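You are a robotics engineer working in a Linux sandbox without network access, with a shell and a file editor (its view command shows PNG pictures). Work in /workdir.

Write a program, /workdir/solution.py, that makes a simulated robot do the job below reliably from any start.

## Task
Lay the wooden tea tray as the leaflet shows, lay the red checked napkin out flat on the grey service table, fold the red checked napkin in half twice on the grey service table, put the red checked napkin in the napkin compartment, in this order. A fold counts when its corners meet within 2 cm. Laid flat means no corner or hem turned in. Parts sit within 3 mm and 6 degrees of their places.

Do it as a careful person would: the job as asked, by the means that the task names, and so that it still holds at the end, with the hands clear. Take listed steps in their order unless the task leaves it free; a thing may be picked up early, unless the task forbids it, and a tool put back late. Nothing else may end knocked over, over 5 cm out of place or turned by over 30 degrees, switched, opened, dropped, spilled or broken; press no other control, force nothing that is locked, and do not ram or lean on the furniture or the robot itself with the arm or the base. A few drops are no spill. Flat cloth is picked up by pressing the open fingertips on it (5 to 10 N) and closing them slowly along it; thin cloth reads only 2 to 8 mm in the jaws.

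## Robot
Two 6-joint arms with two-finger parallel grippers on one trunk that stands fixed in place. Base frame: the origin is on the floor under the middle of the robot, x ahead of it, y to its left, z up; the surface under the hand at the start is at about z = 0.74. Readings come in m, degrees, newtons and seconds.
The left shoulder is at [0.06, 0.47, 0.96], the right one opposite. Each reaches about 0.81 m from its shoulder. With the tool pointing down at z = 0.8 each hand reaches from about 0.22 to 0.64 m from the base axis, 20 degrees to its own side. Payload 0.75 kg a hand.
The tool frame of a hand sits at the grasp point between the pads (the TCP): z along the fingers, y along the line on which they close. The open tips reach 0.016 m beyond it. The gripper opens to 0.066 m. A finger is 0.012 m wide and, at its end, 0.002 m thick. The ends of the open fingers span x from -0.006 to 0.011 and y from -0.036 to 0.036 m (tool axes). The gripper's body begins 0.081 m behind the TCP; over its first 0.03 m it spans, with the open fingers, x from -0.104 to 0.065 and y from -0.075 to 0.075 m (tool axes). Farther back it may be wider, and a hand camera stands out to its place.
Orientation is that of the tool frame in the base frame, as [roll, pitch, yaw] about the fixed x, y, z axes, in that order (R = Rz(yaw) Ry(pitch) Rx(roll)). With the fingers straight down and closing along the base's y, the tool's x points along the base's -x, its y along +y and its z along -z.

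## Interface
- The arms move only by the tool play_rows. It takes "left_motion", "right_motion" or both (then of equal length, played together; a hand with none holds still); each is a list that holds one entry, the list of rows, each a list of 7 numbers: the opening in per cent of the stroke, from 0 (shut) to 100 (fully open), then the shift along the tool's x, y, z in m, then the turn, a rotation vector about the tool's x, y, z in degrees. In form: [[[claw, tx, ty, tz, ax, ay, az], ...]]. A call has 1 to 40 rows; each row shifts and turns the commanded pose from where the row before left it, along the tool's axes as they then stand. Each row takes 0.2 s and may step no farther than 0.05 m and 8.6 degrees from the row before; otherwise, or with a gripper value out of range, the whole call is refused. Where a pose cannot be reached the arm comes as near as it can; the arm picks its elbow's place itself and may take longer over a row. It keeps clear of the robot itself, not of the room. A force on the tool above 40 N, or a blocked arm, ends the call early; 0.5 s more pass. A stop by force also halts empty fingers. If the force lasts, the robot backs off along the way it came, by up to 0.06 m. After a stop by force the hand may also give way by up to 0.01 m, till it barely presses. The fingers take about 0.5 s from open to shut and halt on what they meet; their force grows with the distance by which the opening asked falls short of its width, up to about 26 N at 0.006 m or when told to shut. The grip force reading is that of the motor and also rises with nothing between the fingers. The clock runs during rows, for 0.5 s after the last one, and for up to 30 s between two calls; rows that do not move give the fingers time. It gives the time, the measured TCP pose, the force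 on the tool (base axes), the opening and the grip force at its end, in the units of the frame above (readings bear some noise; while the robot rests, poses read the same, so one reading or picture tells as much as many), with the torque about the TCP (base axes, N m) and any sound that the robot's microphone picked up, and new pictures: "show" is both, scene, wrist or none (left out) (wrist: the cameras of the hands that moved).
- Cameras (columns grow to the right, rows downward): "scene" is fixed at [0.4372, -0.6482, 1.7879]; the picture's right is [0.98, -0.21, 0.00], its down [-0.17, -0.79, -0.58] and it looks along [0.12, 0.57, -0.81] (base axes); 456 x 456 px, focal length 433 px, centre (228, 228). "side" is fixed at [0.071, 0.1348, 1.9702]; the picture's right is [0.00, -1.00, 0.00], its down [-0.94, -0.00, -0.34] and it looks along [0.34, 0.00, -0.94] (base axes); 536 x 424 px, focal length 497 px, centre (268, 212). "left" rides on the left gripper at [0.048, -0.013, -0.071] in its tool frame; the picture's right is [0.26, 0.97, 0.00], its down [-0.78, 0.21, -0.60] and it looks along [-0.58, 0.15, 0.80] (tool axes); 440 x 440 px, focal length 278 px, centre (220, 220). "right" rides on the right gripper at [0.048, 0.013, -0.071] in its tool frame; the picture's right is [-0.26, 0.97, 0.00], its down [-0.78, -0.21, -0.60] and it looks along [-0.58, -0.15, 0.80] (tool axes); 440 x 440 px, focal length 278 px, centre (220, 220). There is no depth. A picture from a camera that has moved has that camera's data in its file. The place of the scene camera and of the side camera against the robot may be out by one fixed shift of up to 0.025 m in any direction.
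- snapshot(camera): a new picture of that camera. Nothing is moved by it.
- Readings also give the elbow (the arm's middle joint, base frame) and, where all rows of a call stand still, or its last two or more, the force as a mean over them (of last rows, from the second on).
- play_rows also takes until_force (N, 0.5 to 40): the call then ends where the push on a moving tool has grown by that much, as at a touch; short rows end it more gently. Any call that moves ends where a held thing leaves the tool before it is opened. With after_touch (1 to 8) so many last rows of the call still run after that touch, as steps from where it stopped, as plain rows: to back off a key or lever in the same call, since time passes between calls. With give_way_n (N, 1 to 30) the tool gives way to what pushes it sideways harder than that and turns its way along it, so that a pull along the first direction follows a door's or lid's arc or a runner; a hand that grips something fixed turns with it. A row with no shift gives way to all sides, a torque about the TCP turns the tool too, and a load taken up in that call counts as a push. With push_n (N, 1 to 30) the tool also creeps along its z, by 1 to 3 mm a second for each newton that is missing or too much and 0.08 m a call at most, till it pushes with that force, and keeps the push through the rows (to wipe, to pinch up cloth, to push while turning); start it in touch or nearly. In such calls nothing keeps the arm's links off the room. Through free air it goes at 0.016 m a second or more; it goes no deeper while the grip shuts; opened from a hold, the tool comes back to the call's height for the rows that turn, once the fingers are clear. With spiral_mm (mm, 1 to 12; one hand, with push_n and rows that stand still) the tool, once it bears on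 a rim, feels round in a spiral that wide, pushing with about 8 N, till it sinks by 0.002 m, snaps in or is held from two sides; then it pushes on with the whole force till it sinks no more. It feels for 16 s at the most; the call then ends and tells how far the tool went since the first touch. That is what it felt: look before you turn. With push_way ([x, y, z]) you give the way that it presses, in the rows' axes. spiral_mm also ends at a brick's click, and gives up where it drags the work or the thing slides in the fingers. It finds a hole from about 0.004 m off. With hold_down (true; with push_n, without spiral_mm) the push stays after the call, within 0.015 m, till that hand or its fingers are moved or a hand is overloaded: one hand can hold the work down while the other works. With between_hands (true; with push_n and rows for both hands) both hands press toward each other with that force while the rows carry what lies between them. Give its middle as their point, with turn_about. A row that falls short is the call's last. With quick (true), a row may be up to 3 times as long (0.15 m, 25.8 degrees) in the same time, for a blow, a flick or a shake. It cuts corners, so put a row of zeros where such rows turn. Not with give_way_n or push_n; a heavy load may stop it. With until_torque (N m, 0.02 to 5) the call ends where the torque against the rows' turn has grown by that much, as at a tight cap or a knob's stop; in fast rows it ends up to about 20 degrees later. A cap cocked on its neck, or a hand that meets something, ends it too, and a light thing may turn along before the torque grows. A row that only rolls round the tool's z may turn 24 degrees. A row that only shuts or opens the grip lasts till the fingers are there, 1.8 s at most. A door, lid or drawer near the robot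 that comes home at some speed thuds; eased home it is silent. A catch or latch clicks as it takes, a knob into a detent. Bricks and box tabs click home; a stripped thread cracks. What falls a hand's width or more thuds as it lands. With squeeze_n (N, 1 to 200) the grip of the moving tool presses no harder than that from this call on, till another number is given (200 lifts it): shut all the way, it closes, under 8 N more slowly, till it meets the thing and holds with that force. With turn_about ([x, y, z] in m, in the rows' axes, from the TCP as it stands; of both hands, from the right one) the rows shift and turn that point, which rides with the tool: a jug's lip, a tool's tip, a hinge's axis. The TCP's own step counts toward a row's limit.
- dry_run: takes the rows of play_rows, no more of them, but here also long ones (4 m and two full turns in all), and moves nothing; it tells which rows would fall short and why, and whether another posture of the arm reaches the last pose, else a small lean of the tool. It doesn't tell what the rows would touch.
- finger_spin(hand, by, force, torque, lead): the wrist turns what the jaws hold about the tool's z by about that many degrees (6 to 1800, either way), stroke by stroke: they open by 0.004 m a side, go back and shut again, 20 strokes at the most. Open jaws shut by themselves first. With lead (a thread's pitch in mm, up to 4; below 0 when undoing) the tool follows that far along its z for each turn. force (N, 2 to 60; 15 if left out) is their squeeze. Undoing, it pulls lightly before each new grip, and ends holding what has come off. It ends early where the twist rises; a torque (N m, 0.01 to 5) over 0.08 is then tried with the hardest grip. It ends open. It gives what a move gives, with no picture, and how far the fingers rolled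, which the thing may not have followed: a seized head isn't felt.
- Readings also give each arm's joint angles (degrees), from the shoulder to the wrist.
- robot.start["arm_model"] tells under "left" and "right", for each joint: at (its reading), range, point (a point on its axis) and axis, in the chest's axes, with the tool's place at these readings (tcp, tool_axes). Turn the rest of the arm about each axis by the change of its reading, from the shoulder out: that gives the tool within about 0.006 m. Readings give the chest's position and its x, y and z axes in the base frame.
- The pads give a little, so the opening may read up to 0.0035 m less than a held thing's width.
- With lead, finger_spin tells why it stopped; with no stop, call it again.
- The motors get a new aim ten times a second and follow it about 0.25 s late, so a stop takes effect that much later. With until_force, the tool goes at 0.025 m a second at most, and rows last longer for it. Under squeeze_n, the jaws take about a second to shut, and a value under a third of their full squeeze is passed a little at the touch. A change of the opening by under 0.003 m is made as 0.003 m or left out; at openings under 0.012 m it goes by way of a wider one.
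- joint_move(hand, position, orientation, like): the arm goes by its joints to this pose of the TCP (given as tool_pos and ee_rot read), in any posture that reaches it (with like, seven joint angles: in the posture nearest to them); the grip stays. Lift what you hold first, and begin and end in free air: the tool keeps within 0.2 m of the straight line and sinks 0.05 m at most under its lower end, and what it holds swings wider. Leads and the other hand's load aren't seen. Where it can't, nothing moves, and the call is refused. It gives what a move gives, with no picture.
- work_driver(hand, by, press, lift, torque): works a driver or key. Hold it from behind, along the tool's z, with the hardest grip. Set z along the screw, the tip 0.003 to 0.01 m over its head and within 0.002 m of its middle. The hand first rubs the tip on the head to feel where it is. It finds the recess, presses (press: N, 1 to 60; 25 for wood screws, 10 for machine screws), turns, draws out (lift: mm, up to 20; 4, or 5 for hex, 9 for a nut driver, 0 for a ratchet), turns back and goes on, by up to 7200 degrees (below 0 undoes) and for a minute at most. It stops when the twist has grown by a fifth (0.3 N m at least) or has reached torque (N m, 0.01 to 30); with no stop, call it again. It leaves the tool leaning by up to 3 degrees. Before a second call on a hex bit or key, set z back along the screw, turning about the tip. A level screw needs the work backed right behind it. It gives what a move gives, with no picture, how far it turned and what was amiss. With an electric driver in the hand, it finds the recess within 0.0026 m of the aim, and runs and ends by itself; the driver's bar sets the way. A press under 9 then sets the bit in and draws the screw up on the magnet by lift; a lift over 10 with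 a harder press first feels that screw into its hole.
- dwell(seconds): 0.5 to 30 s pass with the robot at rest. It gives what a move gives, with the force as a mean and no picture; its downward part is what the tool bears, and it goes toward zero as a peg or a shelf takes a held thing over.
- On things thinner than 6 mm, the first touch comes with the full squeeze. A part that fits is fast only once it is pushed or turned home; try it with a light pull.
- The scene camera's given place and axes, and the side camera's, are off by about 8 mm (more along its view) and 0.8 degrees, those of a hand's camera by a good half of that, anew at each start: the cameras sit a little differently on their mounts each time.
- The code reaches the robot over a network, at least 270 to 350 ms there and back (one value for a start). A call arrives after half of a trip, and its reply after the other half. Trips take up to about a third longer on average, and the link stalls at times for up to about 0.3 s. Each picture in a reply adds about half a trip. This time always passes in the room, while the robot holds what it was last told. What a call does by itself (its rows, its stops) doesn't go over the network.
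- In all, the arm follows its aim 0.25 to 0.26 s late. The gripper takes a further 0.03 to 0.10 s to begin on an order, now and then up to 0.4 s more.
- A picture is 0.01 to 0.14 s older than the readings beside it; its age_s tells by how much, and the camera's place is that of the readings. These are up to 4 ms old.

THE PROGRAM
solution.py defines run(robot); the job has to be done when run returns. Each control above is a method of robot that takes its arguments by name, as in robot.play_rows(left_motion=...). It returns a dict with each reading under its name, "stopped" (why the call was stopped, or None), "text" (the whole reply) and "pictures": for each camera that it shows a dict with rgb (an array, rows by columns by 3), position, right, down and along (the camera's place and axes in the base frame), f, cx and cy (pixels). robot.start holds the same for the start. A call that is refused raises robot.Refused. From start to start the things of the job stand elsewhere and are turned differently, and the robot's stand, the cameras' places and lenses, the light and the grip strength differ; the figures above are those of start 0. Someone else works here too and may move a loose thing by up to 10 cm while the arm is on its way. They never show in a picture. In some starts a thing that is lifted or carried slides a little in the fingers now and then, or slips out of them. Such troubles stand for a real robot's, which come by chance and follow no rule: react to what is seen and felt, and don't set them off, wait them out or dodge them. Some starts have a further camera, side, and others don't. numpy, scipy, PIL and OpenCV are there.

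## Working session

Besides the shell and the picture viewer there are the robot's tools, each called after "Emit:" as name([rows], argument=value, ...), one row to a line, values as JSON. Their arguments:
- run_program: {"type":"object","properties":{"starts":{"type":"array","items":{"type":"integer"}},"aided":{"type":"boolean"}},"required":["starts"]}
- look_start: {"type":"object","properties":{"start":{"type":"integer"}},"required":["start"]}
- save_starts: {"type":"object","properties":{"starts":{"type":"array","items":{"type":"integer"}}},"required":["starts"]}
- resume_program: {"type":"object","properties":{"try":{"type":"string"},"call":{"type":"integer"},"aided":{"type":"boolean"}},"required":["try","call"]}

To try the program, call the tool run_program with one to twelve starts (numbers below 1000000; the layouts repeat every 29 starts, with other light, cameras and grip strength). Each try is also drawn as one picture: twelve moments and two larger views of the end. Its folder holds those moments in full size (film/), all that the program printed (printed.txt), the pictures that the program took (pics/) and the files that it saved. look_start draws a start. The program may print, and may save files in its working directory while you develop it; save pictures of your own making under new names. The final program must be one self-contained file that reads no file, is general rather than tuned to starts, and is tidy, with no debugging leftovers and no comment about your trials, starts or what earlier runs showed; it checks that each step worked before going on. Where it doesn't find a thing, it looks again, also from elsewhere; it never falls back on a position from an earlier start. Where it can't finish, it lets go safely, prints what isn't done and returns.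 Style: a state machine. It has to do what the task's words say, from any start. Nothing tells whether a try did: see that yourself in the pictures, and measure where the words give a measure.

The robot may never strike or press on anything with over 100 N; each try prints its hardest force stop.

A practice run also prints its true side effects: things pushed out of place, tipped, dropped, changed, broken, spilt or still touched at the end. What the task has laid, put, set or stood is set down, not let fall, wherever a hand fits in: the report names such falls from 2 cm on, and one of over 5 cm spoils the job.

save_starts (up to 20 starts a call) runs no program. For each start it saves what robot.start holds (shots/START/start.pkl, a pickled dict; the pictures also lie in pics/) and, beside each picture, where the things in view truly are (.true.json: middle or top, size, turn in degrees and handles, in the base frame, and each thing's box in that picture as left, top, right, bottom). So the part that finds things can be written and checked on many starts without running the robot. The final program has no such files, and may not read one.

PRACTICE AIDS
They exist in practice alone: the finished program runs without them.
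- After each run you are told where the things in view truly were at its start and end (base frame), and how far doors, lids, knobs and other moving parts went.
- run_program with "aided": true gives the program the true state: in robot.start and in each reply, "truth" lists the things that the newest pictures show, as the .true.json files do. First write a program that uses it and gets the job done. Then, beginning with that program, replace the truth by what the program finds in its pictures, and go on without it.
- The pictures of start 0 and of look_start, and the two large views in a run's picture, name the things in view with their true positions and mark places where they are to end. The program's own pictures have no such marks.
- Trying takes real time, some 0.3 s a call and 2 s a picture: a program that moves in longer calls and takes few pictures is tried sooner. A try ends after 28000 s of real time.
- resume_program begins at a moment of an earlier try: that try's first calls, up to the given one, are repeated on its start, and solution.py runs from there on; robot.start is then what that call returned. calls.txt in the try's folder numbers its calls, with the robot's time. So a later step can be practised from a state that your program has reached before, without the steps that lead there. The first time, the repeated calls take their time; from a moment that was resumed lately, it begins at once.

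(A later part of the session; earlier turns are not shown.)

```bash
cd /workdir/dev; cat xf.py xg.py; cat harness.py build.py common.py show.py
```

```text
"""the flip, second go"""
from xq import *
from xt import transit
SIDE={'left':-1,'right':1}
def plat(P):
    c,r=hand_balls(P,0.0); d=np.hypot(np.maximum(c[:,0]-PLATFORM_FRONT,0),np.maximum(c[:,2]-PLATFORM_TOP,0)); return (d-r).min()
def okay(h,P): return within_reach(h,P) and joints_of(h,P)[2]>32 and plat(P)>.012
def hold(h,pt,f,lean,roll):
    R=facing(f,lean)
    for r in sorted(range(-20,56),key=lambda r:abs(r-roll)):
        P=Pose(pt-R@TIP,R).turned(turn(SIDE[h]*r*heading(f)),pt)
        if okay(h,P): return P
    print('  NOHOLD',h,pt); return Pose(pt-R@TIP,R).turned(turn(SIDE[h]*max(roll,40)*heading(f)),pt)
def clr(s,h,P): o=s.rig['left' if h=='right' else 'right'].pose; return round(1000*(clearance(P,o) if h=='left' else clearance(o,P)))
def edge_pinch(s,h,edge,n,w0,w,inset,push,lean,drop=.002,tilt=8,show=True):
    rig=s.rig; ax=np.cross(UP,n); centre=at_height(edge+(inset+w/2)*n,TABLE_Z+.001)
    for lean in range(lean,45):
        R=facing(bearing(n)-90,lean); flat=standing_on(centre,R); A=flat.turned(turn(tilt*(w0<w)*ax),centre+w0/2*n); G=flat.turned(turn(-np.degrees(drop/w)*ax),centre+w/2*n)
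        if all(okay(h,P) for P in(A,G,G.shifted(w0/2*n),A.raised(.04))): break
    else: print('  NOLEAN')
    off=lambda:round((rig[h].pose(toe(R))-centre)@n*1000,1); log=[]; c=clr(s,h,A); st=[]
    transit(s,h,A.raised(.04),opening=w0,rest=1,show=show)
    if w0<w:
        pressed=press_down(rig,{h:A},w0,3); log.append(off()); st.append(rig.grip([h],w,4,**pressed)); log.append(off())
        P=rig[h].pose; pressed['push_n']=push
        st.append(rig.go(h,P.turned(G.R@P.R.T,P(toe(R))+w/2*P.R[:,1]*np.sign(P.R[:,1]@n)),rest=1,**pressed)); level_fingers(rig,{h:G},pressed)
    else: pressed=press_down(rig,{h:G},w,push)
    log.append(off()); 
    if show: s.r.snapshot(camera=h)
    C=s.C(); E=(C[1]-C[2])@n; E2=(rig[h].pose(toe(R))-C[2])@n-w/2
    gather(rig,[h],pressed,n*w0/w); p1=rig[h].pose(toe(R)); w1=rig[h].opening; log.append(off()-w0*500)
    print('  pinch',h,'lean',lean,'clr',c,np.array(log),'E %.0f outer %.0f'%(E*1000,E2*1000),'w %.1f'%(w1*1000),*[x[:40] for x in st if x],(s.r.log[-1]['stopped'] or '')[:40])
    return at_height(rig[h].pose(TIP),TABLE_Z),lean
def corners(s,tag,cam='scene',h=None):
    s.r.tag=tag; s.r.snapshot(camera=cam); C=s.C(); d=np.linalg.norm(C[:,None]-C,axis=2)*1000
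    print('C',tag,'c3',np.round(C[3,:2],3),*[','.join(map(str,p)) for p in np.round((C-C[3])[:3]*1000).astype(int)],'| max',round(d.max()),'top',s.N()['top_z'],*(['hand',np.round((s.rig[h].pose(TIP)-C[3])*1000),'w',*[round(s.rig[h].opening*1e4) for h in HANDS]] if h else []))
def flip2(s,near,w0,w,inset,push=10,ye=.13,low=.010,rise=.004,rolls=(30,10),mw=.045):
    rig=s.rig; far=HANDS[near=='left']; cl=see(s,'F1 done',(.37,.1),('scene',)); C=s.C()
    print('F1',np.round((C[0]-C[3])*1000),np.round((C[1]-C[2])*1000),'c2',C[2])
    for h in HANDS: transit(s,h,hold(h,np.array([.36,-.2*SIDE[h]+.03,.93]),0,0,10))
    C[:,2]=TABLE_Z
    if MOCK: C=np.array([[.30,.26,.74],[.30,-.05,.74],[.30,-.055,.74],[.30,.26,.74]])
    n=unit(C[[0,3]].mean(0)-C[[1,2]].mean(0)); e=np.cross(n,UP); f=bearing(e); K=C[[1,2]].mean(0)
    depth=cl.edge(K+.035*n+.03*e,e,.012)[0]+.03 if not MOCK else .165
    M=K+(depth-.016)*e; M=M-n*(cl.edge(M-.01*e+.06*n,-n,.008)[0]-.06 if not MOCK else 0)
    s.r.tag='M'; pm,lm=edge_pinch(s,far,M,n,mw,mw,.002,7,0,0)
    roll=dict(zip(HANDS,rolls)); lean={far:0,near:8}
    rig.go(far,hold(far,pm+.012*UP,f,lm,0),hold(far,pm+.012*UP,f,0,30),opening=0,rest=1); print('  M w',rig[far].opening,'depth',round(depth*1000))
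    for k in range(3):
        s.r.tag='pair'; s.r.snapshot(camera='scene'); C=s.C()
        if MOCK: C=np.array([[.30,.26,.74],[.30,-.05,.74],[.30,-.055,.74],[.30,.26,.74]])
        base=C[2]+e*(max(0,(C[1]-C[2])@e)+.012)+n*min(0,(C[1]-C[2])@n)
        pk,lk=edge_pinch(s,near,base,n,w0,w,inset,push,12)
        rig.go(near,hold(near,pk+.028*UP,f,lk,0),opening=0,step=.01,rest=1,show=True); D=s.C(); ok=D[[1,2],2].min()>.755
        print('  lifted w',rig[near].opening,*[np.round((D[i]-rig[near].pose(TIP))*1000) for i in(1,2)],'left end',np.round((D[0]-D[3])*1000)[:2],ok)
        if ok or MOCK: break
        back=hold(near,pk-.005*n+.009*UP,f,lk,0); rig.go(near,back,step=.015); rig.grip([near],.025,1)
        rig.go(near,back.shifted(-.05*n).raised(.004),back.shifted(-.05*n).raised(.10),step=.02,show=True)
    else: rig.grip(HANDS,.03,1); return
    T=(pk-C[[1,2]].mean(0))@n; side=(pk-C[[1,2]].mean(0))@e; gap=pm-pk; gap=gap-.003*e
    def at(p,z,f=f): return {h:hold(h,at_height(p+(h==far)*gap,TABLE_Z+z),f,lean[h],roll[h]) for h in HANDS}
    def run(K,tag,**kw):
        s.r.tag=tag; st=rig.follow({h:[k[h] for k in K] for h in HANDS},rest=1,show=True,**kw); c=min(clearance(k['left'],k['right']) for k in K)
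        if st or c<.012: print('  !',tag,round(c*1000),(st or '')[:80])
    L=C[[0,3]].mean(0); drag=max(L[1]-T-ye,0); P=pk-drag*n
    run([at(pk,.03),at(pk-drag/2*n+.01*n,.09),at(P+.075*n,.15)],'up',step=.02); corners(s,'up',h=near)
    C=s.C() if not MOCK else C-drag*n; end=C[[0,3]].mean(0)-T*n+side*e
    run([at(end-d*n,z) for d,z in((.11,.13),(.06,.095),(.025,.05),(.006,.02),(0,low))],'flip',step=.015); corners(s,'low',h=near)
    K=at(end,low); s.r.tag='open'; wo=.022
    K={h:P.shifted(wo/2*P.R[:,1]*np.sign(P.R[2,1])) for h,P in K.items()}
    run([K],'open',opening=wo)
    run([{h:K[h].shifted(a*n+u*UP) for h in HANDS} for a,u in((T+.005,rise),(T+.02,.03),(T,.13))],'out',step=.012)
    cl=see(s,'F2 done',(.38,.08),()); corners(s,'F2 done'); return cl
"""the flip, third go: scoops with short tails"""
from xf import *
def holdp(h,pt,f,lean,roll):
    R=facing(f,lean); return Pose(pt-R@TIP,R).turned(turn(SIDE[h]*roll*heading(f)),pt)
def fine(h,P): return within_reach(h,P) and joints_of(h,P)[2]>35 and joints_of(h,P)[4]>22 and plat(P)>.012 and floor_gap(h,P)>.012
def opts(h,pts,f,want):
    o=[((l-want[0])**2+.4*(r-want[1])**2,l,r) for l in range(-20,41,5) for r in range(-5,46,5)]
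    return [(c,l,r,[holdp(h,p,f,l,r) for p in pts]) for c,l,r in sorted(o) if all(fine(h,holdp(h,p,f,l,r)) for p in pts)]
def solve(pts,f,want,gap=.014):
    """pts: by hand, lists of points that share one attitude"""
    A,B=[opts(h,pts[h],f,want[h]) for h in HANDS]
    for _,i,j in sorted((a[0]+b[0],i,j) for i,a in enumerate(A) for j,b in enumerate(B))[:1500]:
        if clearance(A[i][3][0],B[j][3][0])>gap: return {'left':A[i][1:3],'right':B[j][1:3]}
    print('  NOPAIR',len(A),len(B),pts); return {h:(O[0][1:3] if O else want[h]) for h,O in zip(HANDS,(A,B))}
def scoop_pose(h,edge,n,pin,w,lean,drop):
    ax=np.cross(UP,n); inner=at_height(edge+pin*n,TABLE_Z+.002)
    for lean in range(lean,45):
        G=standing_on(inner-w/2*n,facing(bearing(n)-90,lean)).turned(turn(-np.degrees(drop/w)*ax),inner)
        if all(fine(h,P) for P in(G,G.shifted((w/2+.01)*n),G.raised(.04))): return G,lean
    print('  NOLEAN'); return G,lean
def scoop(s,h,G,n,w,push,extra=.006,ids=()):
    rig=s.rig; c=clr(s,h,G); t=toe(G.R); transit(s,h,G.raised(.04),opening=w,rest=1,show=True)
    pressed=press_down(rig,{h:G},w,push); p0=rig[h].pose(t); roll=np.degrees(rig[h].pose.R[:,1]@n*rig[h].pose.R[2,1]); s.r.snapshot(camera=h); C=s.C()
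    widths=np.r_[np.linspace(w,.0125,7),.004,.004]; d=rig[h].pose.R.T@n; rig[h].direction[1]=-1
    st=rig.play({h:[[100*b/FULL_OPENING*(b>.01),*d*((a-b)/2+extra/2*(i<2)),0,0,0] for i,(a,b) in enumerate(zip(widths,widths[1:]))]},**pressed); p1=rig[h].pose(t)
    print('  scoop',h,'clr',c,'land %.1f z %.1f roll %.1f'%((p0-G(t))@n*1000,(p0[2]-.74)*1000,roll),'pin',[round((p0-C[i])@n*1000+w*500) for i in ids],'slid %.1f w %.1f'%((p1-p0)@n*1000-w*500,rig[h].opening*1000),(st or '')[:40])
    return at_height(rig[h].pose(TIP),TABLE_Z)
def flip3(s,near,pin,drop,push,ye,mpin,out=.012,low=.010,rise=.004,ahead=.012,wo=.02):
    rig=s.rig; far=HANDS[near=='left']; cl=see(s,'F1 done',(.37,.1),('scene',)); C=s.C(); w=pin+out
    print('F1',np.round((C[0]-C[3])*1000),np.round((C[1]-C[2])*1000),'c2',C[2])
    for h in HANDS: transit(s,h,hold(h,np.array([.36,-.2*SIDE[h]+.03,.93]),0,0,10))
    C[:,2]=TABLE_Z; MC=np.array([[.30,.26,.74],[.30,-.05,.74],[.30,-.055,.74],[.30,.26,.74]])+[0,.04*(near=="right"),0]
    if MOCK: C=MC
    n=unit(C[[0,3]].mean(0)-C[[1,2]].mean(0)); e=np.cross(n,UP); f=bearing(e); K=C[[1,2]].mean(0)
    depth=cl.edge(K+.035*n+.03*e,e,.012)[0]+.03 if not MOCK else .16
    M=K+(depth-.013)*e; M=M-n*(cl.edge(M-.01*e+.06*n,-n,.008)[0]-.06 if not MOCK else 0)
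    s.r.tag='M'; GM,lm=scoop_pose(far,M,n,mpin,mpin+out,0,.0015); pm=scoop(s,far,GM,n,mpin+out,8,.014)
    for k in range(3):
        s.r.tag='pair'; s.r.snapshot(camera='scene'); C=s.C() if not MOCK else MC
        base=C[2]+e*(max(0,(C[1]-C[2])@e)+.011)+n*(C[1]-C[2])@n/2*n if 0 else C[2]+e*(max(0,(C[1]-C[2])@e)+.011)+((C[1]-C[2])@n)/2*n
        G,lk=scoop_pose(near,base,n,pin,w,16,drop)
        if k==0:
            pt=pm+.012*UP; O=opts(far,[pt],f,(0,15)); cs=[min(clearance(*((o[3][0],Q) if far=='left' else (Q,o[3][0]))) for Q in(G,G.raised(.04),G.shifted(w/2*n),G.raised(.1))) for o in O]
            i=next((i for i,c in enumerate(cs) if c>.014),int(np.argmax(cs))); rig.go(far,holdp(far,pt,f,lm,0),O[i][3][0],opening=0,rest=1); print('  M w',rig[far].opening,'depth',round(depth*1000),'lean',lm,O[i][1:3]); want={far:O[i][1:3],near:(lk,0)}
        pk=scoop(s,near,G,n,w,push,.003,ids=(1,2))
        rig.go(near,holdp(near,pk+.03*UP,f,lk,0),opening=0,step=.01,rest=1,show=True); D=s.C(); tip=rig[near].pose(TIP); ok=D[[1,2],2].min()>.748 and norm(D[1]-D[2])<.025
        print('  lifted w',rig[near].opening,*[np.round((D[i]-tip)*1000) for i in(1,2)],'left end',np.round((D[0]-D[3])*1000)[:2],ok)
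        if ok or MOCK: break
        back=holdp(near,pk+.008*UP,f,lk,0); rig.go(near,back,step=.015); rig.grip([near],.02,1)
        rig.go(near,back.shifted(-pin*n).raised(.004),back.shifted(-pin*n).raised(.10),step=.02,show=True)
    else: rig.grip(HANDS,.03,1); return
    T=pin; side=(pk-C[[1,2]].mean(0))@e; gap0=pm-pk-.002*e; gap1=gap0@e*e+(pin-mpin)*n; gap=gap0
    def at(p,z,more=()):
        nonlocal want
        pts={h:[at_height(p+(h==far)*gap,TABLE_Z+z)+m for m in(0*UP,*more)] for h in HANDS}; want=solve(pts,f,want)
        return {h:holdp(h,pts[h][0],f,*want[h]) for h in HANDS}
    def run(K,tag,**kw):
        s.r.tag=tag; st=rig.follow({h:[k[h] for k in K] for h in HANDS},rest=1,show=True,**kw); c=min(clearance(k['left'],k['right']) for k in K)
        t=[l for l in s.r.log[-1]['text'].split('\n') if 'short by' in l]
        if st or c<.012 or t: print('  !',tag,round(c*1000),(st or '')[:80],[x[:10]+x[55:120] for x in t])
    L=C[[0,3]].mean(0); drag=max(L[1]-T-ye,0); P=pk-drag*n
    K=[at(pk,.03),at(pk-drag/2*n+.01*n,.09)]; gap=(gap0+gap1)/2; run(K+[at(P+.075*n,.15-pin/3)],'up',step=.02); corners(s,'up',h=near); gap=gap1
    C=s.C() if not MOCK else C-drag*n; end=C[[0,3]].mean(0)-T*n+side*e; comb=((T+ahead)*n+rise*UP,(T+ahead+.005)*n+.04*UP)
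    K=[at(end-d*n,z) for d,z in((.09,.115),(.05,.085),(.02,.045))]+[at(end-.006*n,.02,comb),at(end,low,comb)]; print('  end',want)
    run(K[:-1],'flip',step=.015); rig.settle(K[-2],.002,2); run(K[-1:],'flip',step=.006); corners(s,'low',h=near)
    K={h:P.shifted(wo/2*P.R[:,1]*np.sign(P.R[2,1])) for h,P in K[-1].items()}
    run([K],'open',opening=wo); corners(s,'open',h=near)
    run([{h:K[h].shifted(comb[0]) for h in HANDS}],'comb',step=.008); corners(s,'comb',h=near)
    run([{h:K[h].shifted(v) for h in HANDS} for v in(comb[1],T*n+.12*UP)],'out',step=.015)
    cl=see(s,'F2 done',(.38,.06),()); corners(s,'F2 done'); return cl

def carry2(s,cl,mode):
    rig=s.rig; h='right'; box=s.tray(COMPARTMENT); transit(s,'left',PARKED['left']); Y=np.array([0,1.,0])
    def log(t):
        s.r.tag='C '+t; s.r.snapshot(camera='scene'); C=s.C(); P=C-C[3]; print('  K',t,*['%d,%d'%tuple(p[:2]) for p in np.round(P[:3]*1000)],'w',round(rig[h].opening*1e4),'top',s.N()['top_z'])
    if mode in 'ac':
        n=heading(cl.yaw+90); edge=cl.centre-n*cl.edge(cl.centre,-n,.015)[0]; pin=.018 if mode=='a' else .045; goal=Y
    else:
        edge=cl.corners[np.argmax(cl.corners@[1,-1,0])]; n=unit(level(cl.centre-edge)); pin=.035; goal=heading(135)
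    w=pin+.014; G,l=scoop_pose(h,edge,n,pin,w,8 if mode in 'ac' else 18,.003); s.r.tag='C scoop'
    p=scoop(s,h,G,n,w,7,.003); log('shut'); one=lambda q,z,d=goal:holdp(h,at_height(q,TABLE_Z+z),bearing(d)-90,l,0)
    rig.go(h,one(p,.035,n),opening=0,step=.01,rest=1,show=True); log('lift')
    if mode in 'ac':
        E=box-(.088-pin)*Y; rig.go(h,one(box+.16*Y,.05),step=.02,rest=1); log('drag'); rig.go(h,one(box+.07*Y,.05),one(box-.02*Y,.04),one(E,.018),step=.02,rest=1)
    elif mode=='b':
        E=box-(.117-pin)*goal; rig.go(h,one(p+.03*n,.12,n),one(p+.12*n,.2,n),one(p+.15*n,.25,n),one(E+.21*goal,.25),step=.025,rest=3); log('drag')
        rig.go(h,*[one(E+d*goal,z) for d,z in((.2,.2),(.13,.165),(.075,.11),(.03,.05),(0,.018))],step=.02,rest=1)
    else:
        E=box-(.117-pin)*goal; rig.go(h,one(E+.14*goal,.08),step=.02,rest=1); log('drag'); rig.go(h,one(E+.05*goal,.06),one(E,.018),step=.02,rest=1)
    log('low'); P=one(E,.018); rig.grip([h],.022,2); rig.go(h,P.shifted(-pin*.7*goal).raised(.022),P.shifted(-pin*.7*goal).raised(.12),step=.012)
    s.r.tag='C done'; rig.go(h,viewpoint(rig[h],box,.28,0,0),opening=FULL_OPENING,rest=1,show=True); rig.go(h,PARKED[h]); log('done')
"""Development only: records every reply of the robot."""
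import pickle, time, sys, traceback, numpy as np, cv2
class Rec:
    def __init__(s,robot):
        s._r=robot; s.truth={}; s.fresh={}; s.start=robot.start; s.Refused=robot.Refused; s.log=[]; s.tag='start'; s.n=0; s.last=robot.start
        s._add('start',{},robot.start,0)
    def _add(s,name,kw,r,dt):
        e={k:v for k,v in r.items() if k!='pictures'}
        e['pictures']={c:dict({k:v for k,v in p.items() if k!='rgb'},png=cv2.imencode('.png',p['rgb'],[cv2.IMWRITE_PNG_COMPRESSION,1])[1]) for c,p in r.get('pictures',{}).items()}
        e.update(call=name,kw=kw,tag=s.tag,real=dt,n=s.n)
        if name=='snapshot':
            for k,v in s.last.items():
                if k not in e: e[k]=v
        else: s.last={k:v for k,v in r.items() if k not in('pictures','truth')}
        if 'truth' in r: s.truth={**s.truth,**{t['name']:t for t in r['truth']}}; s.fresh={t['name']:t for t in r['truth']}
        s.log.append(e)
    def note(s,**kw): s.log[-1].setdefault('notes',{}).update(kw)
    def __getattr__(s,name):
        f=getattr(s._r,name)
        def g(**kw):
            t=time.time(); r=f(**kw); s.n+=1; s._add(name,kw,r,time.time()-t); return r
        return g
    def save(s): pickle.dump(s.log,open('log.pkl','wb'))
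def wrap(fn):
    def run(robot):
        r=Rec(robot); out=sys.stdout; f=open('out.txt','w'); sys.stdout=f; t=time.time()
        try: fn(r)
        except Exception: traceback.print_exc(file=f); traceback.print_exc(file=out)
        finally:
            sys.stdout=out; f.close(); r.save()
            L=open('out.txt').read().strip().split('\n'); print(L[-1][:200],'| real %.0f'%(time.time()-t))
    return run
"""build.py [dev [extra.py]] : joins src/*.py into ../solution.py"""
import glob,sys,re
s=''.join(open(f).read() for f in sorted(glob.glob('/workdir/dev/src/*.py')))
if len(sys.argv)>1:
    if len(sys.argv)>2: s+='\n\n'+open(sys.argv[2]).read()
    s+="\n\nimport sys; sys.path.insert(0,'/workdir/dev')\nfrom harness import wrap as hwrap\nnp.set_printoptions(precision=3,suppress=True,linewidth=200)\nrun=hwrap(run)\n"
else: s=''.join(l for l in s.splitlines(True) if '# DEV' not in l)
open('/workdir/solution.py','w').write(s); print(len(s.splitlines()),'lines')
import pickle, json, glob, os, numpy as np, cv2
from PIL import Image, ImageDraw
def load(s):
    return pickle.load(open(f'/workdir/shots/{s}/start.pkl','rb'))
def truth(s):
    d={}
    for f in glob.glob(f'/workdir/shots/{s}/pics/*.true.json'):
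        for t in json.load(open(f))['things']: d[t['name']]=t
    return d
def sheet(ims, cols, path, labels=None, scale=1):
    ims=[np.asarray(i) for i in ims]
    ims=[np.dstack([i]*3) if i.ndim==2 else i for i in ims]
    if scale!=1: ims=[cv2.resize(i,None,fx=scale,fy=scale,interpolation=cv2.INTER_CUBIC if scale>1 else cv2.INTER_AREA) for i in ims]
    h=max(i.shape[0] for i in ims); w=max(i.shape[1] for i in ims)
    rows=(len(ims)+cols-1)//cols
    S=np.zeros((rows*h,cols*w,3),np.uint8)
    for k,i in enumerate(ims):
        r,c=divmod(k,cols); S[r*h:r*h+i.shape[0],c*w:c*w+i.shape[1]]=i
        if labels: cv2.putText(S,str(labels[k]),(c*w+4,r*h+16),0,0.55,(255,255,0),1,cv2.LINE_AA)
    Image.fromarray(S).save(path)
def proj(p,X):
    d=np.asarray(X,float)-p['position']; z=d@p['along']
    return np.stack([p['cx']+p['f']*(d@p['right'])/z,p['cy']+p['f']*(d@p['down'])/z],-1)
def back(p,uv,z):
    uv=np.asarray(uv,float)
    d=np.asarray(p['along'])+((uv[...,0:1]-p['cx'])*p['right']+(uv[...,1:2]-p['cy'])*p['down'])/p['f']
    return p['position']+d*((z-p['position'][2])/d[...,2:3])
def circ(c,r,z,n=64):
    a=np.linspace(0,2*np.pi,n,endpoint=False); return np.stack([c[0]+r*np.cos(a),c[1]+r*np.sin(a),np.full(n,z)],1)
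def crop(im,c,h,k,gain=1.0):
    M=np.array([[k,0,(h-c[0])*k],[0,k,(h-c[1])*k]],float)
    o=cv2.warpAffine(im,M,(int(2*h*k),int(2*h*k)),flags=cv2.INTER_CUBIC)
    return np.clip(o*gain,0,255).astype(np.uint8),(lambda uv:(np.asarray(uv)-c+h)*k)
def dots(im,uv,col=(255,255,0),r=1):
    for u in np.asarray(uv).reshape(-1,2):
        if np.all(np.abs(u)<1e4): cv2.circle(im,(int(round(u[0]*16)),int(round(u[1]*16))),r*16,col,-1,cv2.LINE_AA,4)
def ortho(p,x0,x1,y0,y1,z,res=0.001):
    """rows: x falling, columns: y falling (as the robot sees it)"""
    X,Y=np.meshgrid(np.arange(x1,x0,-res),np.arange(y1,y0,-res),indexing='ij')
    uv=proj(p,np.stack([X,Y,np.full_like(X,z)],-1)).astype(np.float32)
    return cv2.remap(p['rgb'],uv[...,0]-0.5,uv[...,1]-0.5,cv2.INTER_CUBIC)
def readlog(path):
    path=sorted(glob.glob(path if path.startswith('/') else '/workdir/runs/'+path))[-1]
    L=pickle.load(open(path+'/log.pkl','rb'))
    for e in L:
        for p in e['pictures'].values(): p['rgb']=cv2.imdecode(p.pop('png'),1)
    return L
np.set_printoptions(precision=4,suppress=True,linewidth=200)
from scipy.spatial.transform import Rotation as _Rot
def views(L,lib,h):
    """calibrated views of a log: [(entry, View, tool)]"""
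    Pose,View=lib['Pose'],lib['View']
    tool=lambda e:Pose(np.array(e[h+'_tool_pos']),_Rot.from_euler('xyz',e[h+'_ee_rot'],degrees=True).as_matrix())
    es=[e for e in L if h in e['pictures']]
    best=None
    for e in [e for e in es if e[h+'_grip_width']>.0655][:4]:
        m=tool(e).inverse()@View(e['pictures'][h]).camera; m.R=_Rot.from_matrix(m.R).as_matrix()
        r=lib['locate_camera'](e['pictures'][h],m,0.066)
        if best is None or r[1]>best[1]: best=r
    out=[]
    for e in es:
        v=View(e['pictures'][h],tool(e)@best[0]); lib['hide_fingers'](v,tool(e),e[h+'_grip_width']); out.append((e,v,tool(e)))
    return out
def truths(L):
    T={}
    for e in L:
        for t in e.get('truth',[]): T[t['name']]=t
        e['T']=dict(T)
    for e in L: e['T']={**T,**e['T']}
def draw(v,pts,k=1,gain=1.3,c=None,h=220,mask=False):
    im=v.rgb.copy()
    if mask: im[...,2]=np.where(v.clear<.5,np.maximum(im[...,2],90),im[...,2])
    im,T=crop(im,np.array([220,220]) if c is None else c,h,k,gain)
    for P,col in zip(pts,[(255,255,0),(0,255,255),(255,0,255),(0,255,0)]*5): dots(im,T(v.project(P)),col)
    return im
def scatter(x,y,c=None,w=260,h=220,title=''):
    im=np.full((h,w,3),255,np.uint8); x=np.asarray(x,float); y=np.asarray(y,float); c=np.zeros(len(x),int) if c is None else np.asarray(c,int)
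    x0,x1,y0,y1=x.min(),x.max(),y.min(),y.max(); U=lambda a:10+(a-x0)/(x1-x0+1e-12)*(w-20); V=lambda b:h-16-(b-y0)/(y1-y0+1e-12)*(h-36)
    cv2.line(im,(0,int(V(0))),(w,int(V(0))),(200,200,200)); cv2.line(im,(int(np.clip(U(0),-9,w+9)),0),(int(np.clip(U(0),-9,w+9)),h),(200,200,200))
    for a,b,k in zip(x,y,c): cv2.circle(im,(int(U(a)),int(V(b))),1,[(220,0,0),(0,0,220),(0,160,0),(200,0,200),(0,0,0)][k%5],-1)
    cv2.putText(im,'%s y %.3g..%.3g'%(title,y0,y1),(2,12),0,.4,(0,0,0)); cv2.putText(im,'x %.3g..%.3g'%(x0,x1),(2,h-3),0,.4,(0,0,0)); cv2.rectangle(im,(0,0),(w-1,h-1),(0,0,0))
    return im
def rig_of(L,lib):
    class R_: pass
    r=R_(); r.start=L[0]
    if 'left' not in L[0]['pictures'] or 'right' not in L[0]['pictures']:
        r.start=dict(L[0],pictures={h:next(e for e in L if h in e['pictures'])['pictures'][h] for h in('left','right')})
    rig=lib['Rig'](r); ns=[e['notes'] for e in L if 'cal' in e.get('notes',{})]
    if ns:
        for h in ('left','right'): a=rig[h]; a.offsets,a.shift,p,R=ns[-1]['cal'][h]; a.mount=lib['Pose'](p,R)
        rig.tray=lib['Pose'](*ns[-1]['tray'])
    return rig
"""show.py RUN cam tag1,tag2 starts... : sheet of snapshots"""
import sys
from common import *
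run,cam,tags=sys.argv[1:4]; ims=[]; lab=[]; tags=tags.split(',')
for s in sys.argv[4:]:
    L=readlog(f'{run}_start{s}')
    for t in tags:
        c=cam
        if ':' in t: c,t=t.split(':')
        k=-1
        if '#' in t: t,k=t.split('#'); k=int(k)
        es=[e for e in L if e['tag']==t and c in e['pictures']]
        if not es: ims.append(np.zeros((10,10,3),np.uint8)); lab.append(''); continue
        p=es[min(k,len(es)-1)]['pictures'][c]
        if c=='side': im=ortho(p,.17,.66,-.19,.39,.745,.0018)
        elif c=='scene':
            u=proj(p,[.42,.07,.8]); d=np.linalg.norm(p['position']-[.42,.07,.8]); h=p['f']*.27/d; im=crop(p['rgb'],u,h,150/h)[0]
        else: im=cv2.resize(p['rgb'],(300,300),interpolation=cv2.INTER_AREA)
        ims.append(np.clip(im*(110/max(im.mean(),40))**.7,0,255).astype(np.uint8)); lab.append(f'{s} {t}')
sheet(ims,len(tags) if len(tags)>2 else 4 if len(tags)==2 else 5,'/workdir/view/a.png',lab)
```

```bash
cd /workdir/runs; ls | sed 's/_start.*//' | uniq -c | tr '\n' ';'; echo; for r in 013 014 015 016; do for d in ${r}_*; do echo "== $d"; grep -E "^(R|C) " $d/out.txt | cut -c1-150 | tail -n 5; done; done | head -150
```

```text
      1 003;      3 004;      8 006;      4 007;      6 008;      6 009;     12 010;     12 011;     12 012;     12 013;     12 014;     12 015;     12 016;     12 017;     12 018;     12 019;     12 020;     12 021;     12 022;
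== 013_start15
C hang [[0.248, -0.121], [0.284, -0.137], [0.414, -0.199], [0.257, -0.122]] top 0.827 open 0.22 d [47, 146, 181, 9, 189, 40]
C low [[0.264, -0.243], [0.278, -0.257], [0.41, -0.327], [0.267, -0.245]] top 0.79 open 0.23 d [28, 150, 165, 10, 168, 20]
C done [[0.267, -0.243], [0.277, -0.257], [0.409, -0.34], [0.268, -0.246]] top 0.785 open 0.25 d [27, 156, 170, 10, 174, 18]
== 013_start17
C hang [[0.259, 0.077], [0.27, 0.066], [0.331, -0.185], [0.268, 0.073]] top 0.841 open 0.38 d [22, 272, 284, 10, 290, 17]
C low [[0.269, -0.059], [0.282, -0.073], [0.334, -0.321], [0.278, -0.064]] top 0.81 open 0.37 d [22, 260, 272, 10, 279, 15]
C done [[0.269, -0.059], [0.282, -0.074], [0.317, -0.363], [0.278, -0.064]] top 0.787 open 0.38 d [23, 291, 302, 10, 308, 15]
== 013_start21
C hang [[0.218, -0.102], [0.411, -0.194], [0.406, -0.197], [0.316, -0.076]] top 0.817 open 0.26 d [224, 6, 165, 101, 221, 166]
C low [[0.231, -0.218], [0.41, -0.335], [0.406, -0.337], [0.27, -0.187]] top 0.783 open 0.28 d [214, 5, 203, 50, 212, 204]
C done [[0.233, -0.22], [0.411, -0.342], [0.405, -0.345], [0.27, -0.187]] top 0.782 open 0.29 d [218, 8, 208, 54, 215, 210]
== 013_start25
C hang [[0.262, -0.095], [0.397, -0.171], [0.383, -0.181], [0.277, -0.093]] top 0.812 open 0.2 d [160, 36, 155, 15, 165, 148]
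C low [[0.269, -0.213], [0.397, -0.305], [0.385, -0.314], [0.278, -0.214]] top 0.784 open 0.2 d [158, 33, 151, 16, 156, 150]
C done [[0.269, -0.213], [0.395, -0.304], [0.391, -0.337], [0.278, -0.214]] top 0.784 open 0.22 d [156, 38, 169, 16, 174, 148]
== 013_start37
C hang [[0.193, -0.132], [0.234, -0.184], [0.323, -0.236], [0.224, -0.147]] top 0.822 open 0.21 d [74, 114, 156, 34, 185, 51]
C low [[0.22, -0.248], [0.224, -0.239], [0.33, -0.371], [0.219, -0.246]] top 0.791 open 0.23 d [10, 171, 172, 17, 167, 17]
C done [[0.22, -0.248], [0.223, -0.239], [0.344, -0.393], [0.219, -0.246]] top 0.79 open 0.25 d [10, 196, 194, 18, 191, 17]
== 013_start38
C hang [[0.275, 0.138], [0.443, 0.087], [0.438, 0.068], [0.282, 0.142]] top 0.774 open 0.23 d [176, 20, 173, 8, 178, 171]
C low [[0.275, 0.138], [0.443, 0.087], [0.438, 0.068], [0.282, 0.142]] top 0.774 open 0.23 d [176, 20, 173, 8, 178, 171]
C done [[0.275, 0.138], [0.443, 0.087], [0.438, 0.068], [0.282, 0.142]] top 0.774 open 0.23 d [176, 20, 173, 8, 178, 171]
== 013_start44
C hang [[0.273, -0.053], [0.253, -0.091], [0.255, -0.102], [0.43, 0.025]] top 0.773 open 0.26 d [43, 11, 216, 175, 52, 212]
C low [[0.273, -0.053], [0.253, -0.091], [0.255, -0.102], [0.43, 0.025]] top 0.773 open 0.26 d [43, 11, 216, 175, 52, 212]
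C done [[0.273, -0.053], [0.253, -0.091], [0.255, -0.102], [0.43, 0.025]] top 0.773 open 0.26 d [43, 11, 216, 175, 52, 212]
== 013_start46
C hang [[0.394, -0.026], [0.325, -0.21], [0.239, -0.148], [0.397, -0.042]] top 0.802 open 0.24 d [204, 119, 190, 16, 197, 190]
C low [[0.407, -0.147], [0.32, -0.346], [0.279, -0.159], [0.409, -0.165]] top 0.794 open 0.25 d [217, 192, 132, 19, 130, 202]
C done [[0.407, -0.146], [0.308, -0.355], [0.279, -0.159], [0.409, -0.164]] top 0.794 open 0.26 d [231, 199, 132, 19, 130, 216]
== 013_start50
C hang [[0.331, -0.185], [0.254, -0.103], [0.256, -0.108], [0.429, -0.036]] top 0.809 open 0.27 d [129, 5, 189, 182, 126, 189]
C low [[0.332, -0.321], [0.255, -0.108], [0.256, -0.108], [0.424, -0.153]] top 0.78 open 0.38 d [228, 1, 176, 192, 228, 177]
C done [[0.316, -0.354], [0.255, -0.108], [0.256, -0.108], [0.424, -0.153]] top 0.778 open 0.4 d [253, 1, 177, 230, 253, 177]
== 013_start54
C hang [[0.31, -0.18], [0.262, -0.112], [0.266, -0.12], [0.313, -0.181]] top 0.823 open 0.23 d [93, 9, 93, 10, 86, 100]
C low [[0.311, -0.311], [0.262, -0.115], [0.266, -0.119], [0.315, -0.312]] top 0.792 open 0.34 d [202, 6, 200, 10, 198, 205]
C done [[0.305, -0.301], [0.262, -0.115], [0.266, -0.119], [0.307, -0.318]] top 0.792 open 0.35 d [195, 6, 203, 35, 190, 208]
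== 013_start8
C hang [[0.263, 0.177], [0.296, -0.129], [0.282, -0.143], [0.273, 0.176]] top 0.755 open 0.52 d [308, 22, 319, 10, 321, 306]
C low [[0.263, 0.177], [0.296, -0.129], [0.282, -0.143], [0.273, 0.176]] top 0.755 open 0.52 d [308, 22, 319, 10, 321, 306]
C done [[0.263, 0.177], [0.296, -0.129], [0.282, -0.143], [0.273, 0.176]] top 0.755 open 0.52 d [308, 22, 319, 10, 321, 306]
== 013_start9
C hang [[0.252, 0.2], [0.286, -0.119], [0.286, -0.119], [0.261, 0.196]] top 0.755 open 0.53 d [321, 6, 316, 10, 321, 316]
C low [[0.252, 0.2], [0.286, -0.119], [0.286, -0.119], [0.261, 0.196]] top 0.755 open 0.53 d [321, 6, 316, 10, 321, 316]
C done [[0.252, 0.2], [0.286, -0.119], [0.286, -0.119], [0.261, 0.196]] top 0.755 open 0.53 d [321, 6, 316, 10, 321, 316]
== 014_start15
R F2 out sep 123 w 22 32 | -22,141 -6,130 -1,140 -14,143 | max 21
R F2 in sep 127 w 22 35 | -16,-139 3,-145 7,-150 -2,-143 | max 26
R F2 tension sep 132 w 22 29 | -15,141 5,128 5,137 -7,143 | max 24
R F2 done -17,3 7,-12 7,-3 -7,3 | max 27 top 0.769
R C done -28,-23 4,-3 6,-2 -6,1 | max 42 top 0.771
== 014_start17
R F2 out sep 119 w 25 6 | -32,131 -2,138 97,176 65,139 | max 136
R F2 in sep 123 w 25 6 | -11,-133 20,-157 142,-176 99,-103 | max 159
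R F2 tension sep 125 w 25 6 | -23,127 3,130 103,99 85,163 | max 129
R F2 done -128,-4 -99,-2 16,-38 -16,38 | max 148 top 0.771
R C done -99,-59 -89,-49 17,5 -17,-5 | max 133 top 0.781
== 014_start21
R F1 hang sep 293 w 16 24 | 317,-19,136 -6,6,141 -4,2,143 315,-19,128 | max (8, 4)
R F1 base sep 293 w 16 24 | 320,129 -3,140 -4,139 318,120 | max (9, 2)
R F1 tension sep 296 w 16 24 | 323,129 -1,141 -5,135 317,123 | max (8, 7)
R F1 done -8,167 -6,-157 2,-161 -2,161 | max 328 top 0.755
== 014_start25
R F2 out sep 113 w 24 18 | 15,148 17,127 -18,129 32,126 | max 50
R F2 in sep 121 w 24 18 | 6,-122 34,-161 -23,-130 34,-118 | max 65
R F2 tension sep 122 w 24 18 | 24,153 33,133 -14,132 41,133 | max 55
R F2 done 10,20 19,1 -28,0 27,0 | max 55 top 0.769
R C done 1,-6 29,9 -20,-8 20,8 | max 52 top 0.773
== 014_start37
R F1 hang sep 298 w 16 19 | 317,-11,144 -5,10,143 -8,1,146 310,-18,138 | max (12, 10)
R F1 base sep 295 w 16 19 | 318,133 -5,138 -11,136 294,112 | max (32, 6)
R F1 tension sep 299 w 16 19 | 320,134 -3,142 -10,135 295,111 | max (34, 10)
R F1 done -17,176 -15,-147 -7,-152 7,152 | max 329 top 0.756
== 014_start38
R F2 out sep 126 w 16 20 | -23,141 -5,128 3,146 7,150 | max 31
R F2 in sep 129 w 17 20 | -22,-127 -10,-134 1,-146 13,-141 | max 38
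R F2 tension sep 136 w 16 20 | -23,138 -1,124 4,139 3,143 | max 27
R F2 done -28,-3 -4,-16 1,-2 -1,2 | max 29 top 0.773
R C done -35,-19 -4,-13 1,-1 -1,1 | max 40 top 0.77
== 014_start44
R F2 out sep 116 w 16 18 | -17,146 -9,132 11,148 -2,140 | max 28
R F2 in sep 117 w 18 18 | -27,-129 -11,-137 2,-143 -2,-126 | max 32
R F2 tension sep 124 w 18 18 | -18,143 1,129 21,143 4,138 | max 39
R F2 done -34,3 -11,-13 9,3 -9,-3 | max 42 top 0.766
R C done -32,2 -8,-1 9,1 -9,-1 | max 41 top 0.77
== 014_start46
R F2 out sep 117 w 18 24 | -13,150 -20,127 -6,153 3,148 | max 32
R F2 in sep 112 w 18 24 | -21,-126 -19,-133 -18,-143 13,-132 | max 34
R F2 tension sep 124 w 18 25 | -14,140 -13,122 2,144 7,142 | max 28
R F2 done -18,-7 -12,-25 -2,1 2,-1 | max 28 top 0.772
R C done -23,-17 -15,-21 -3,0 3,0 | max 30 top 0.773
== 014_start50
R F2 out sep 131 w 22 16 | -14,147 -2,138 0,143 -1,146 | max 15
R F2 in sep 133 w 24 16 | -12,-128 2,-146 2,-144 11,-140 | max 26
R F2 tension sep 140 w 20 16 | 0,147 10,133 10,140 11,143 | max 17
R F2 done -13,4 -1,-9 1,-2 -1,2 | max 18 top 0.761
R C done -14,4 3,-5 1,-2 -1,2 | max 18 top 0.766
== 014_start54
R F2 out sep 125 w 18 36 | -11,141 -3,130 6,144 2,144 | max 17
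R F2 in sep 123 w 18 36 | -12,-131 -1,-141 0,-146 9,-143 | max 25
R F2 tension sep 130 w 18 34 | -17,141 5,131 9,142 -4,145 | max 26
R F2 done -19,-4 4,-12 6,-2 -6,2 | max 25 top 0.761
R C done -31,-19 3,-11 6,-1 -6,1 | max 42 top 0.768
== 014_start8
R F1 hang sep 293 w 20 23 | 313,10,151 -10,12,144 -12,-5,148 310,-3,145 | max (14, 17)
R F1 base sep 291 w 20 23 | 313,144 -11,141 -15,139 309,135 | max (9, 5)
R F1 tension sep 295 w 20 23 | 316,143 -9,141 -13,135 309,133 | max (12, 7)
R F1 done -15,166 -2,-158 5,-161 -5,161 | max 328 top 0.755
== 014_start9
R F2 out sep 130 w 24 24 | -15,135 -4,119 4,151 4,131 | max 33
R F2 in sep 131 w 24 24 | -20,-116 -3,-134 -2,-149 2,-118 | max 38
R F2 tension sep 140 w 24 24 | 8,142 15,116 25,150 19,130 | max 36
R F2 done -15,1 -6,-25 4,10 -4,-10 | max 36 top 0.773
R C done -24,-23 -3,-22 3,13 -3,-14 | max 45 top 0.768
== 015_start15
R F1 low sep 286 w 19 26 | 316,134 -7,137 -10,139 313,122 | max (12, 4)
R F1 done -5,164 -6,-158 -7,-162 8,162 | max 326 top 0.755
== 015_start17
R F1 low sep 289 w 22 25 | 312,142 -11,140 -15,140 308,133 | max (10, 4)
R F1 done -6,166 -4,-157 -3,-161 3,162 | max 327 top 0.754
== 015_start21
R F1 low sep 289 w 22 24 | 316,140 -8,141 -11,140 313,131 | max (9, 3)
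R F1 done -3,165 -5,-159 -5,-162 6,162 | max 327 top 0.754
== 015_start25
R F1 low sep 285 w 21 24 | 320,133 -3,139 -6,140 298,110 | max (32, 3)
R F1 done -9,174 -14,-149 -15,-152 15,152 | max 326 top 0.755
== 015_start37
R F1 low sep 289 w 19 22 | 319,134 -3,144 -7,144 316,122 | max (12, 4)
R F1 done 1,164 -11,-158 -11,-162 12,162 | max 326 top 0.755
== 015_start38
R F1 low sep 286 w 23 22 | 312,140 -11,140 -15,141 308,131 | max (10, 4)
R F1 done -3,166 -4,-157 -5,-161 6,162 | max 327 top 0.755
== 015_start44
R F1 low sep 286 w 18 19 | 316,141 -8,143 -15,134 307,134 | max (11, 11)
R F1 done -5,170 -10,-154 -2,-161 2,161 | max 331 top 0.758
== 015_start46
R F1 low sep 294 w 23 19 | 317,139 -7,141 -10,142 312,134 | max (7, 3)
R F1 done 1,166 -6,-158 -5,-161 6,161 | max 327 top 0.755
== 015_start50
R F1 low sep 290 w 22 24 | 320,143 -4,145 -8,143 314,135 | max (10, 5)
R F1 done -2,167 -7,-157 -5,-161 6,161 | max 328 top 0.753
== 015_start54
R F1 low sep 284 w 21 21 | 317,138 -6,140 -9,142 313,129 | max (10, 5)
R F1 done -5,166 -3,-158 -5,-162 5,162 | max 327 top 0.755
== 015_start8
R F1 low sep 285 w 23 23 | 314,144 -10,140 -15,139 309,135 | max (10, 5)
R F1 done -6,167 -4,-157 -3,-162 3,162 | max 329 top 0.754
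```

```bash
cd /workdir/dev; cat xt.py | head -60; ls old; ls /workdir/dev/*.py | wc -l; ls /workdir/dev/exp* 2>/dev/null
```

```text
"""tea set with truth, and the flip"""
from xq import *
NAMES={POT:'small steel teapot',INFUSER:'tea infuser',LID:'teapot lid',CUP:'clay cup'}
SURVEY=[([.36,.28],.34,0),([.40,.50],.34,0),([.62,.30],.34,0),([.62,.48],.34,0)]
MOVED={}
def tpose(s,p):
    if p in MOVED: return MOVED[p]
    t=s.r.truth[NAMES[p]]; return Pose(np.array([*t['centre'][:2],t['foot_top_z'][0]]),spin(t['yaw']))
def transit(s,h,P,**kw):
    a=s.rig[h].pose; up=lambda Q:Q.raised(max(.885-Q.p[2],0)); return s.rig.go(h,up(a),up(P),P,**kw)
def tell(s,p,tag,goal):
    t=s.r.truth[NAMES[p]]; P=tpose(s,p); print('  ',tag,np.round((P.p-goal.p)*1000,1),'yaw %.0f'%wrap(t['yaw']-bearing(goal.R[:,0])),'tilt',t['tilt'],'fresh' if NAMES[p] in s.r.fresh else 'stale')
def err(s,h,G): return np.round((s.rig[h].pose(TIP)-G(TIP))*1000,1)
def move(s,h,p,goal,keep,W,above=0):
    rig=s.rig; arm=rig[h]; T=lambda t:setattr(s.r,'tag',f'{h} {p.name} {t}')
    for k in range(4):
        src=tpose(s,p); T('far'); transit(s,h,viewpoint(arm,src([0,0,p.height]),.21,0,0),opening=FULL_OPENING,rest=1,show=True)
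        src=tpose(s,p); take,put=plan_grip(h,p,src,goal,W,keep)
        T('near'); transit(s,h,Pose(src([0,0,p.height])-take.R@(TIP+[0,0,.035]),take.R),rest=1,show=True)
        if norm(tpose(s,p).p-src.p)<.004: break
        print('   MOVED',k,np.round((tpose(s,p).p-src.p)*1000))
    T('down'); top=p.height-p.grip_height+.008
    rig.go(h,take.raised(top+.008),opening=p.opening,step=.015); rig.settle({h:take.raised(top)},.001,3); st=rig.go(h,take,step=.008,rest=1,show=True); e0=err(s,h,take)
    rig.settle({h:take},.001,2); e1=err(s,h,take); 
    T('grip'); rig.grip([h],max(p.width+.002,.0125),2); rig.grip([h],0,1,show=True); held=arm.pose.inverse()@src
    print(h,p.name,'lean %.0f'%np.degrees(np.arccos(-take.R[2,2])),'down',e0,e1,'shut',err(s,h,take),'w',arm.opening,arm.squeeze,st or ''); tell(s,p,'gripped',src)
    T('lift'); P=arm.pose; st=rig.go(h,take.raised(.015),step=.008,rest=1,show=True); tell(s,p,'lifted w%.4f'%arm.opening,arm.pose@held)
    want=(put@take.inverse()@src); want=Pose(goal.p,goal.R if keep else want.R); put=want@held.inverse()
    def floor(f):
        d=np.abs(s.tray.inverse()(f)[:2])-TRAY_HALF; return .04 if d.max()<p.radius+.012 else .015
    route=low_route(h,p,held,take,put,W,floor); T('carry'); st=rig.go(h,*route,put.raised(max(route[-1].p[2]-put.p[2],0)),step=.025,rest=1,show=True)
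    if st: print('   STOP',st[:100])
    tell(s,p,'carried w%.4f'%arm.opening,arm.pose@held)
    T('set'); es=[]
    if p is INFUSER and h=='right': rig.settle({h:put.raised(.062)},.001,3); es.append(err(s,h,put))
    hover=put.raised(above+(.012 if p is LID and h=='right' else .005)); rig.go(h,hover,step=.012,rest=1); es.append(err(s,h,put))
    for k in range(4 if h=='right' else 0):
        if norm(level(arm.pose(TIP)-hover(TIP)))<.0005: break
        rig.go(h,hover,rest=1); es.append(err(s,h,put))
    st=rig.go(h,put.raised(above-.002),step=.004,rest=1,show=True); es.append(err(s,h,put)); print('   set',*es,'F',arm.force,st or ''); tell(s,p,'set',want)
    T('open'); rig.grip([h],min(p.width+.014,FULL_OPENING),2); rig.go(h,arm.pose.raised(top+.006),step=.01,rest=0)
    T('after'); rig.go(h,Pose(want([0,0,p.height])-put.R@(TIP+[0,0,.045]),put.R),opening=FULL_OPENING,rest=1,show=True); tell(s,p,'AFTER',want)
    if MOCK: MOVED[p]=want
def tea(s):
    rig=s.rig; s.r.tag='survey parts'
    for c,d,roll in SURVEY: transit(s,'left',viewpoint(rig['left'],np.array([*c,.77]),d,0,roll),opening=FULL_OPENING,rest=1,show=True)
    tray=Pose(at_height(s.r.truth['wooden tea tray']['centre'],TABLE_Z)) if 'wooden tea tray' in s.r.truth else s.tray
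    for p in PARTS:
        W={q:tpose(s,q) for q in PARTS if q is not p and not(q is not POT and PARTS.index(q)<PARTS.index(p))}
        move(s,'left',p,Pose(np.array([s.tray.p[0]-.08,.03,.741])),False,W); transit(s,'left',PARKED['left'])
        goal=s.tray@Pose(p.place,spin(-90))
        if p in(INFUSER,LID): goal=Pose(tpose(s,POT).p+(p.place-POT.place),goal.R)
        move(s,'right',p,goal,p is POT,W,.013 if p is INFUSER else 0)
        s.r.tag=f'check {p.name}'; transit(s,'right',viewpoint(rig['right'],goal([0,0,p.height/2]),.2,0,0),rest=1,show=True)
        if p is not CUP: transit(s,'right',PARKED['right'])
    transit(s,'right',PARKED['right'])
def two_layers(s,edge,n,w=.06,nudge=.015,inset=.006,push=10,lean=10,drop=.002):
    """edge: point on the lower layer's edge; n: inward"""
    rig=s.rig; h='right'; R=facing(bearing(n)-90,lean); ax=np.cross(UP,n)
    inner=at_height(edge+(inset+w)*n,TABLE_Z+.001); flat=standing_on(inner-w/2*n,R); A=flat.turned(turn(3*ax),inner); G=flat.turned(turn(-np.degrees(drop/w)*ax),inner)
src_019
src_020
src_021
42
```

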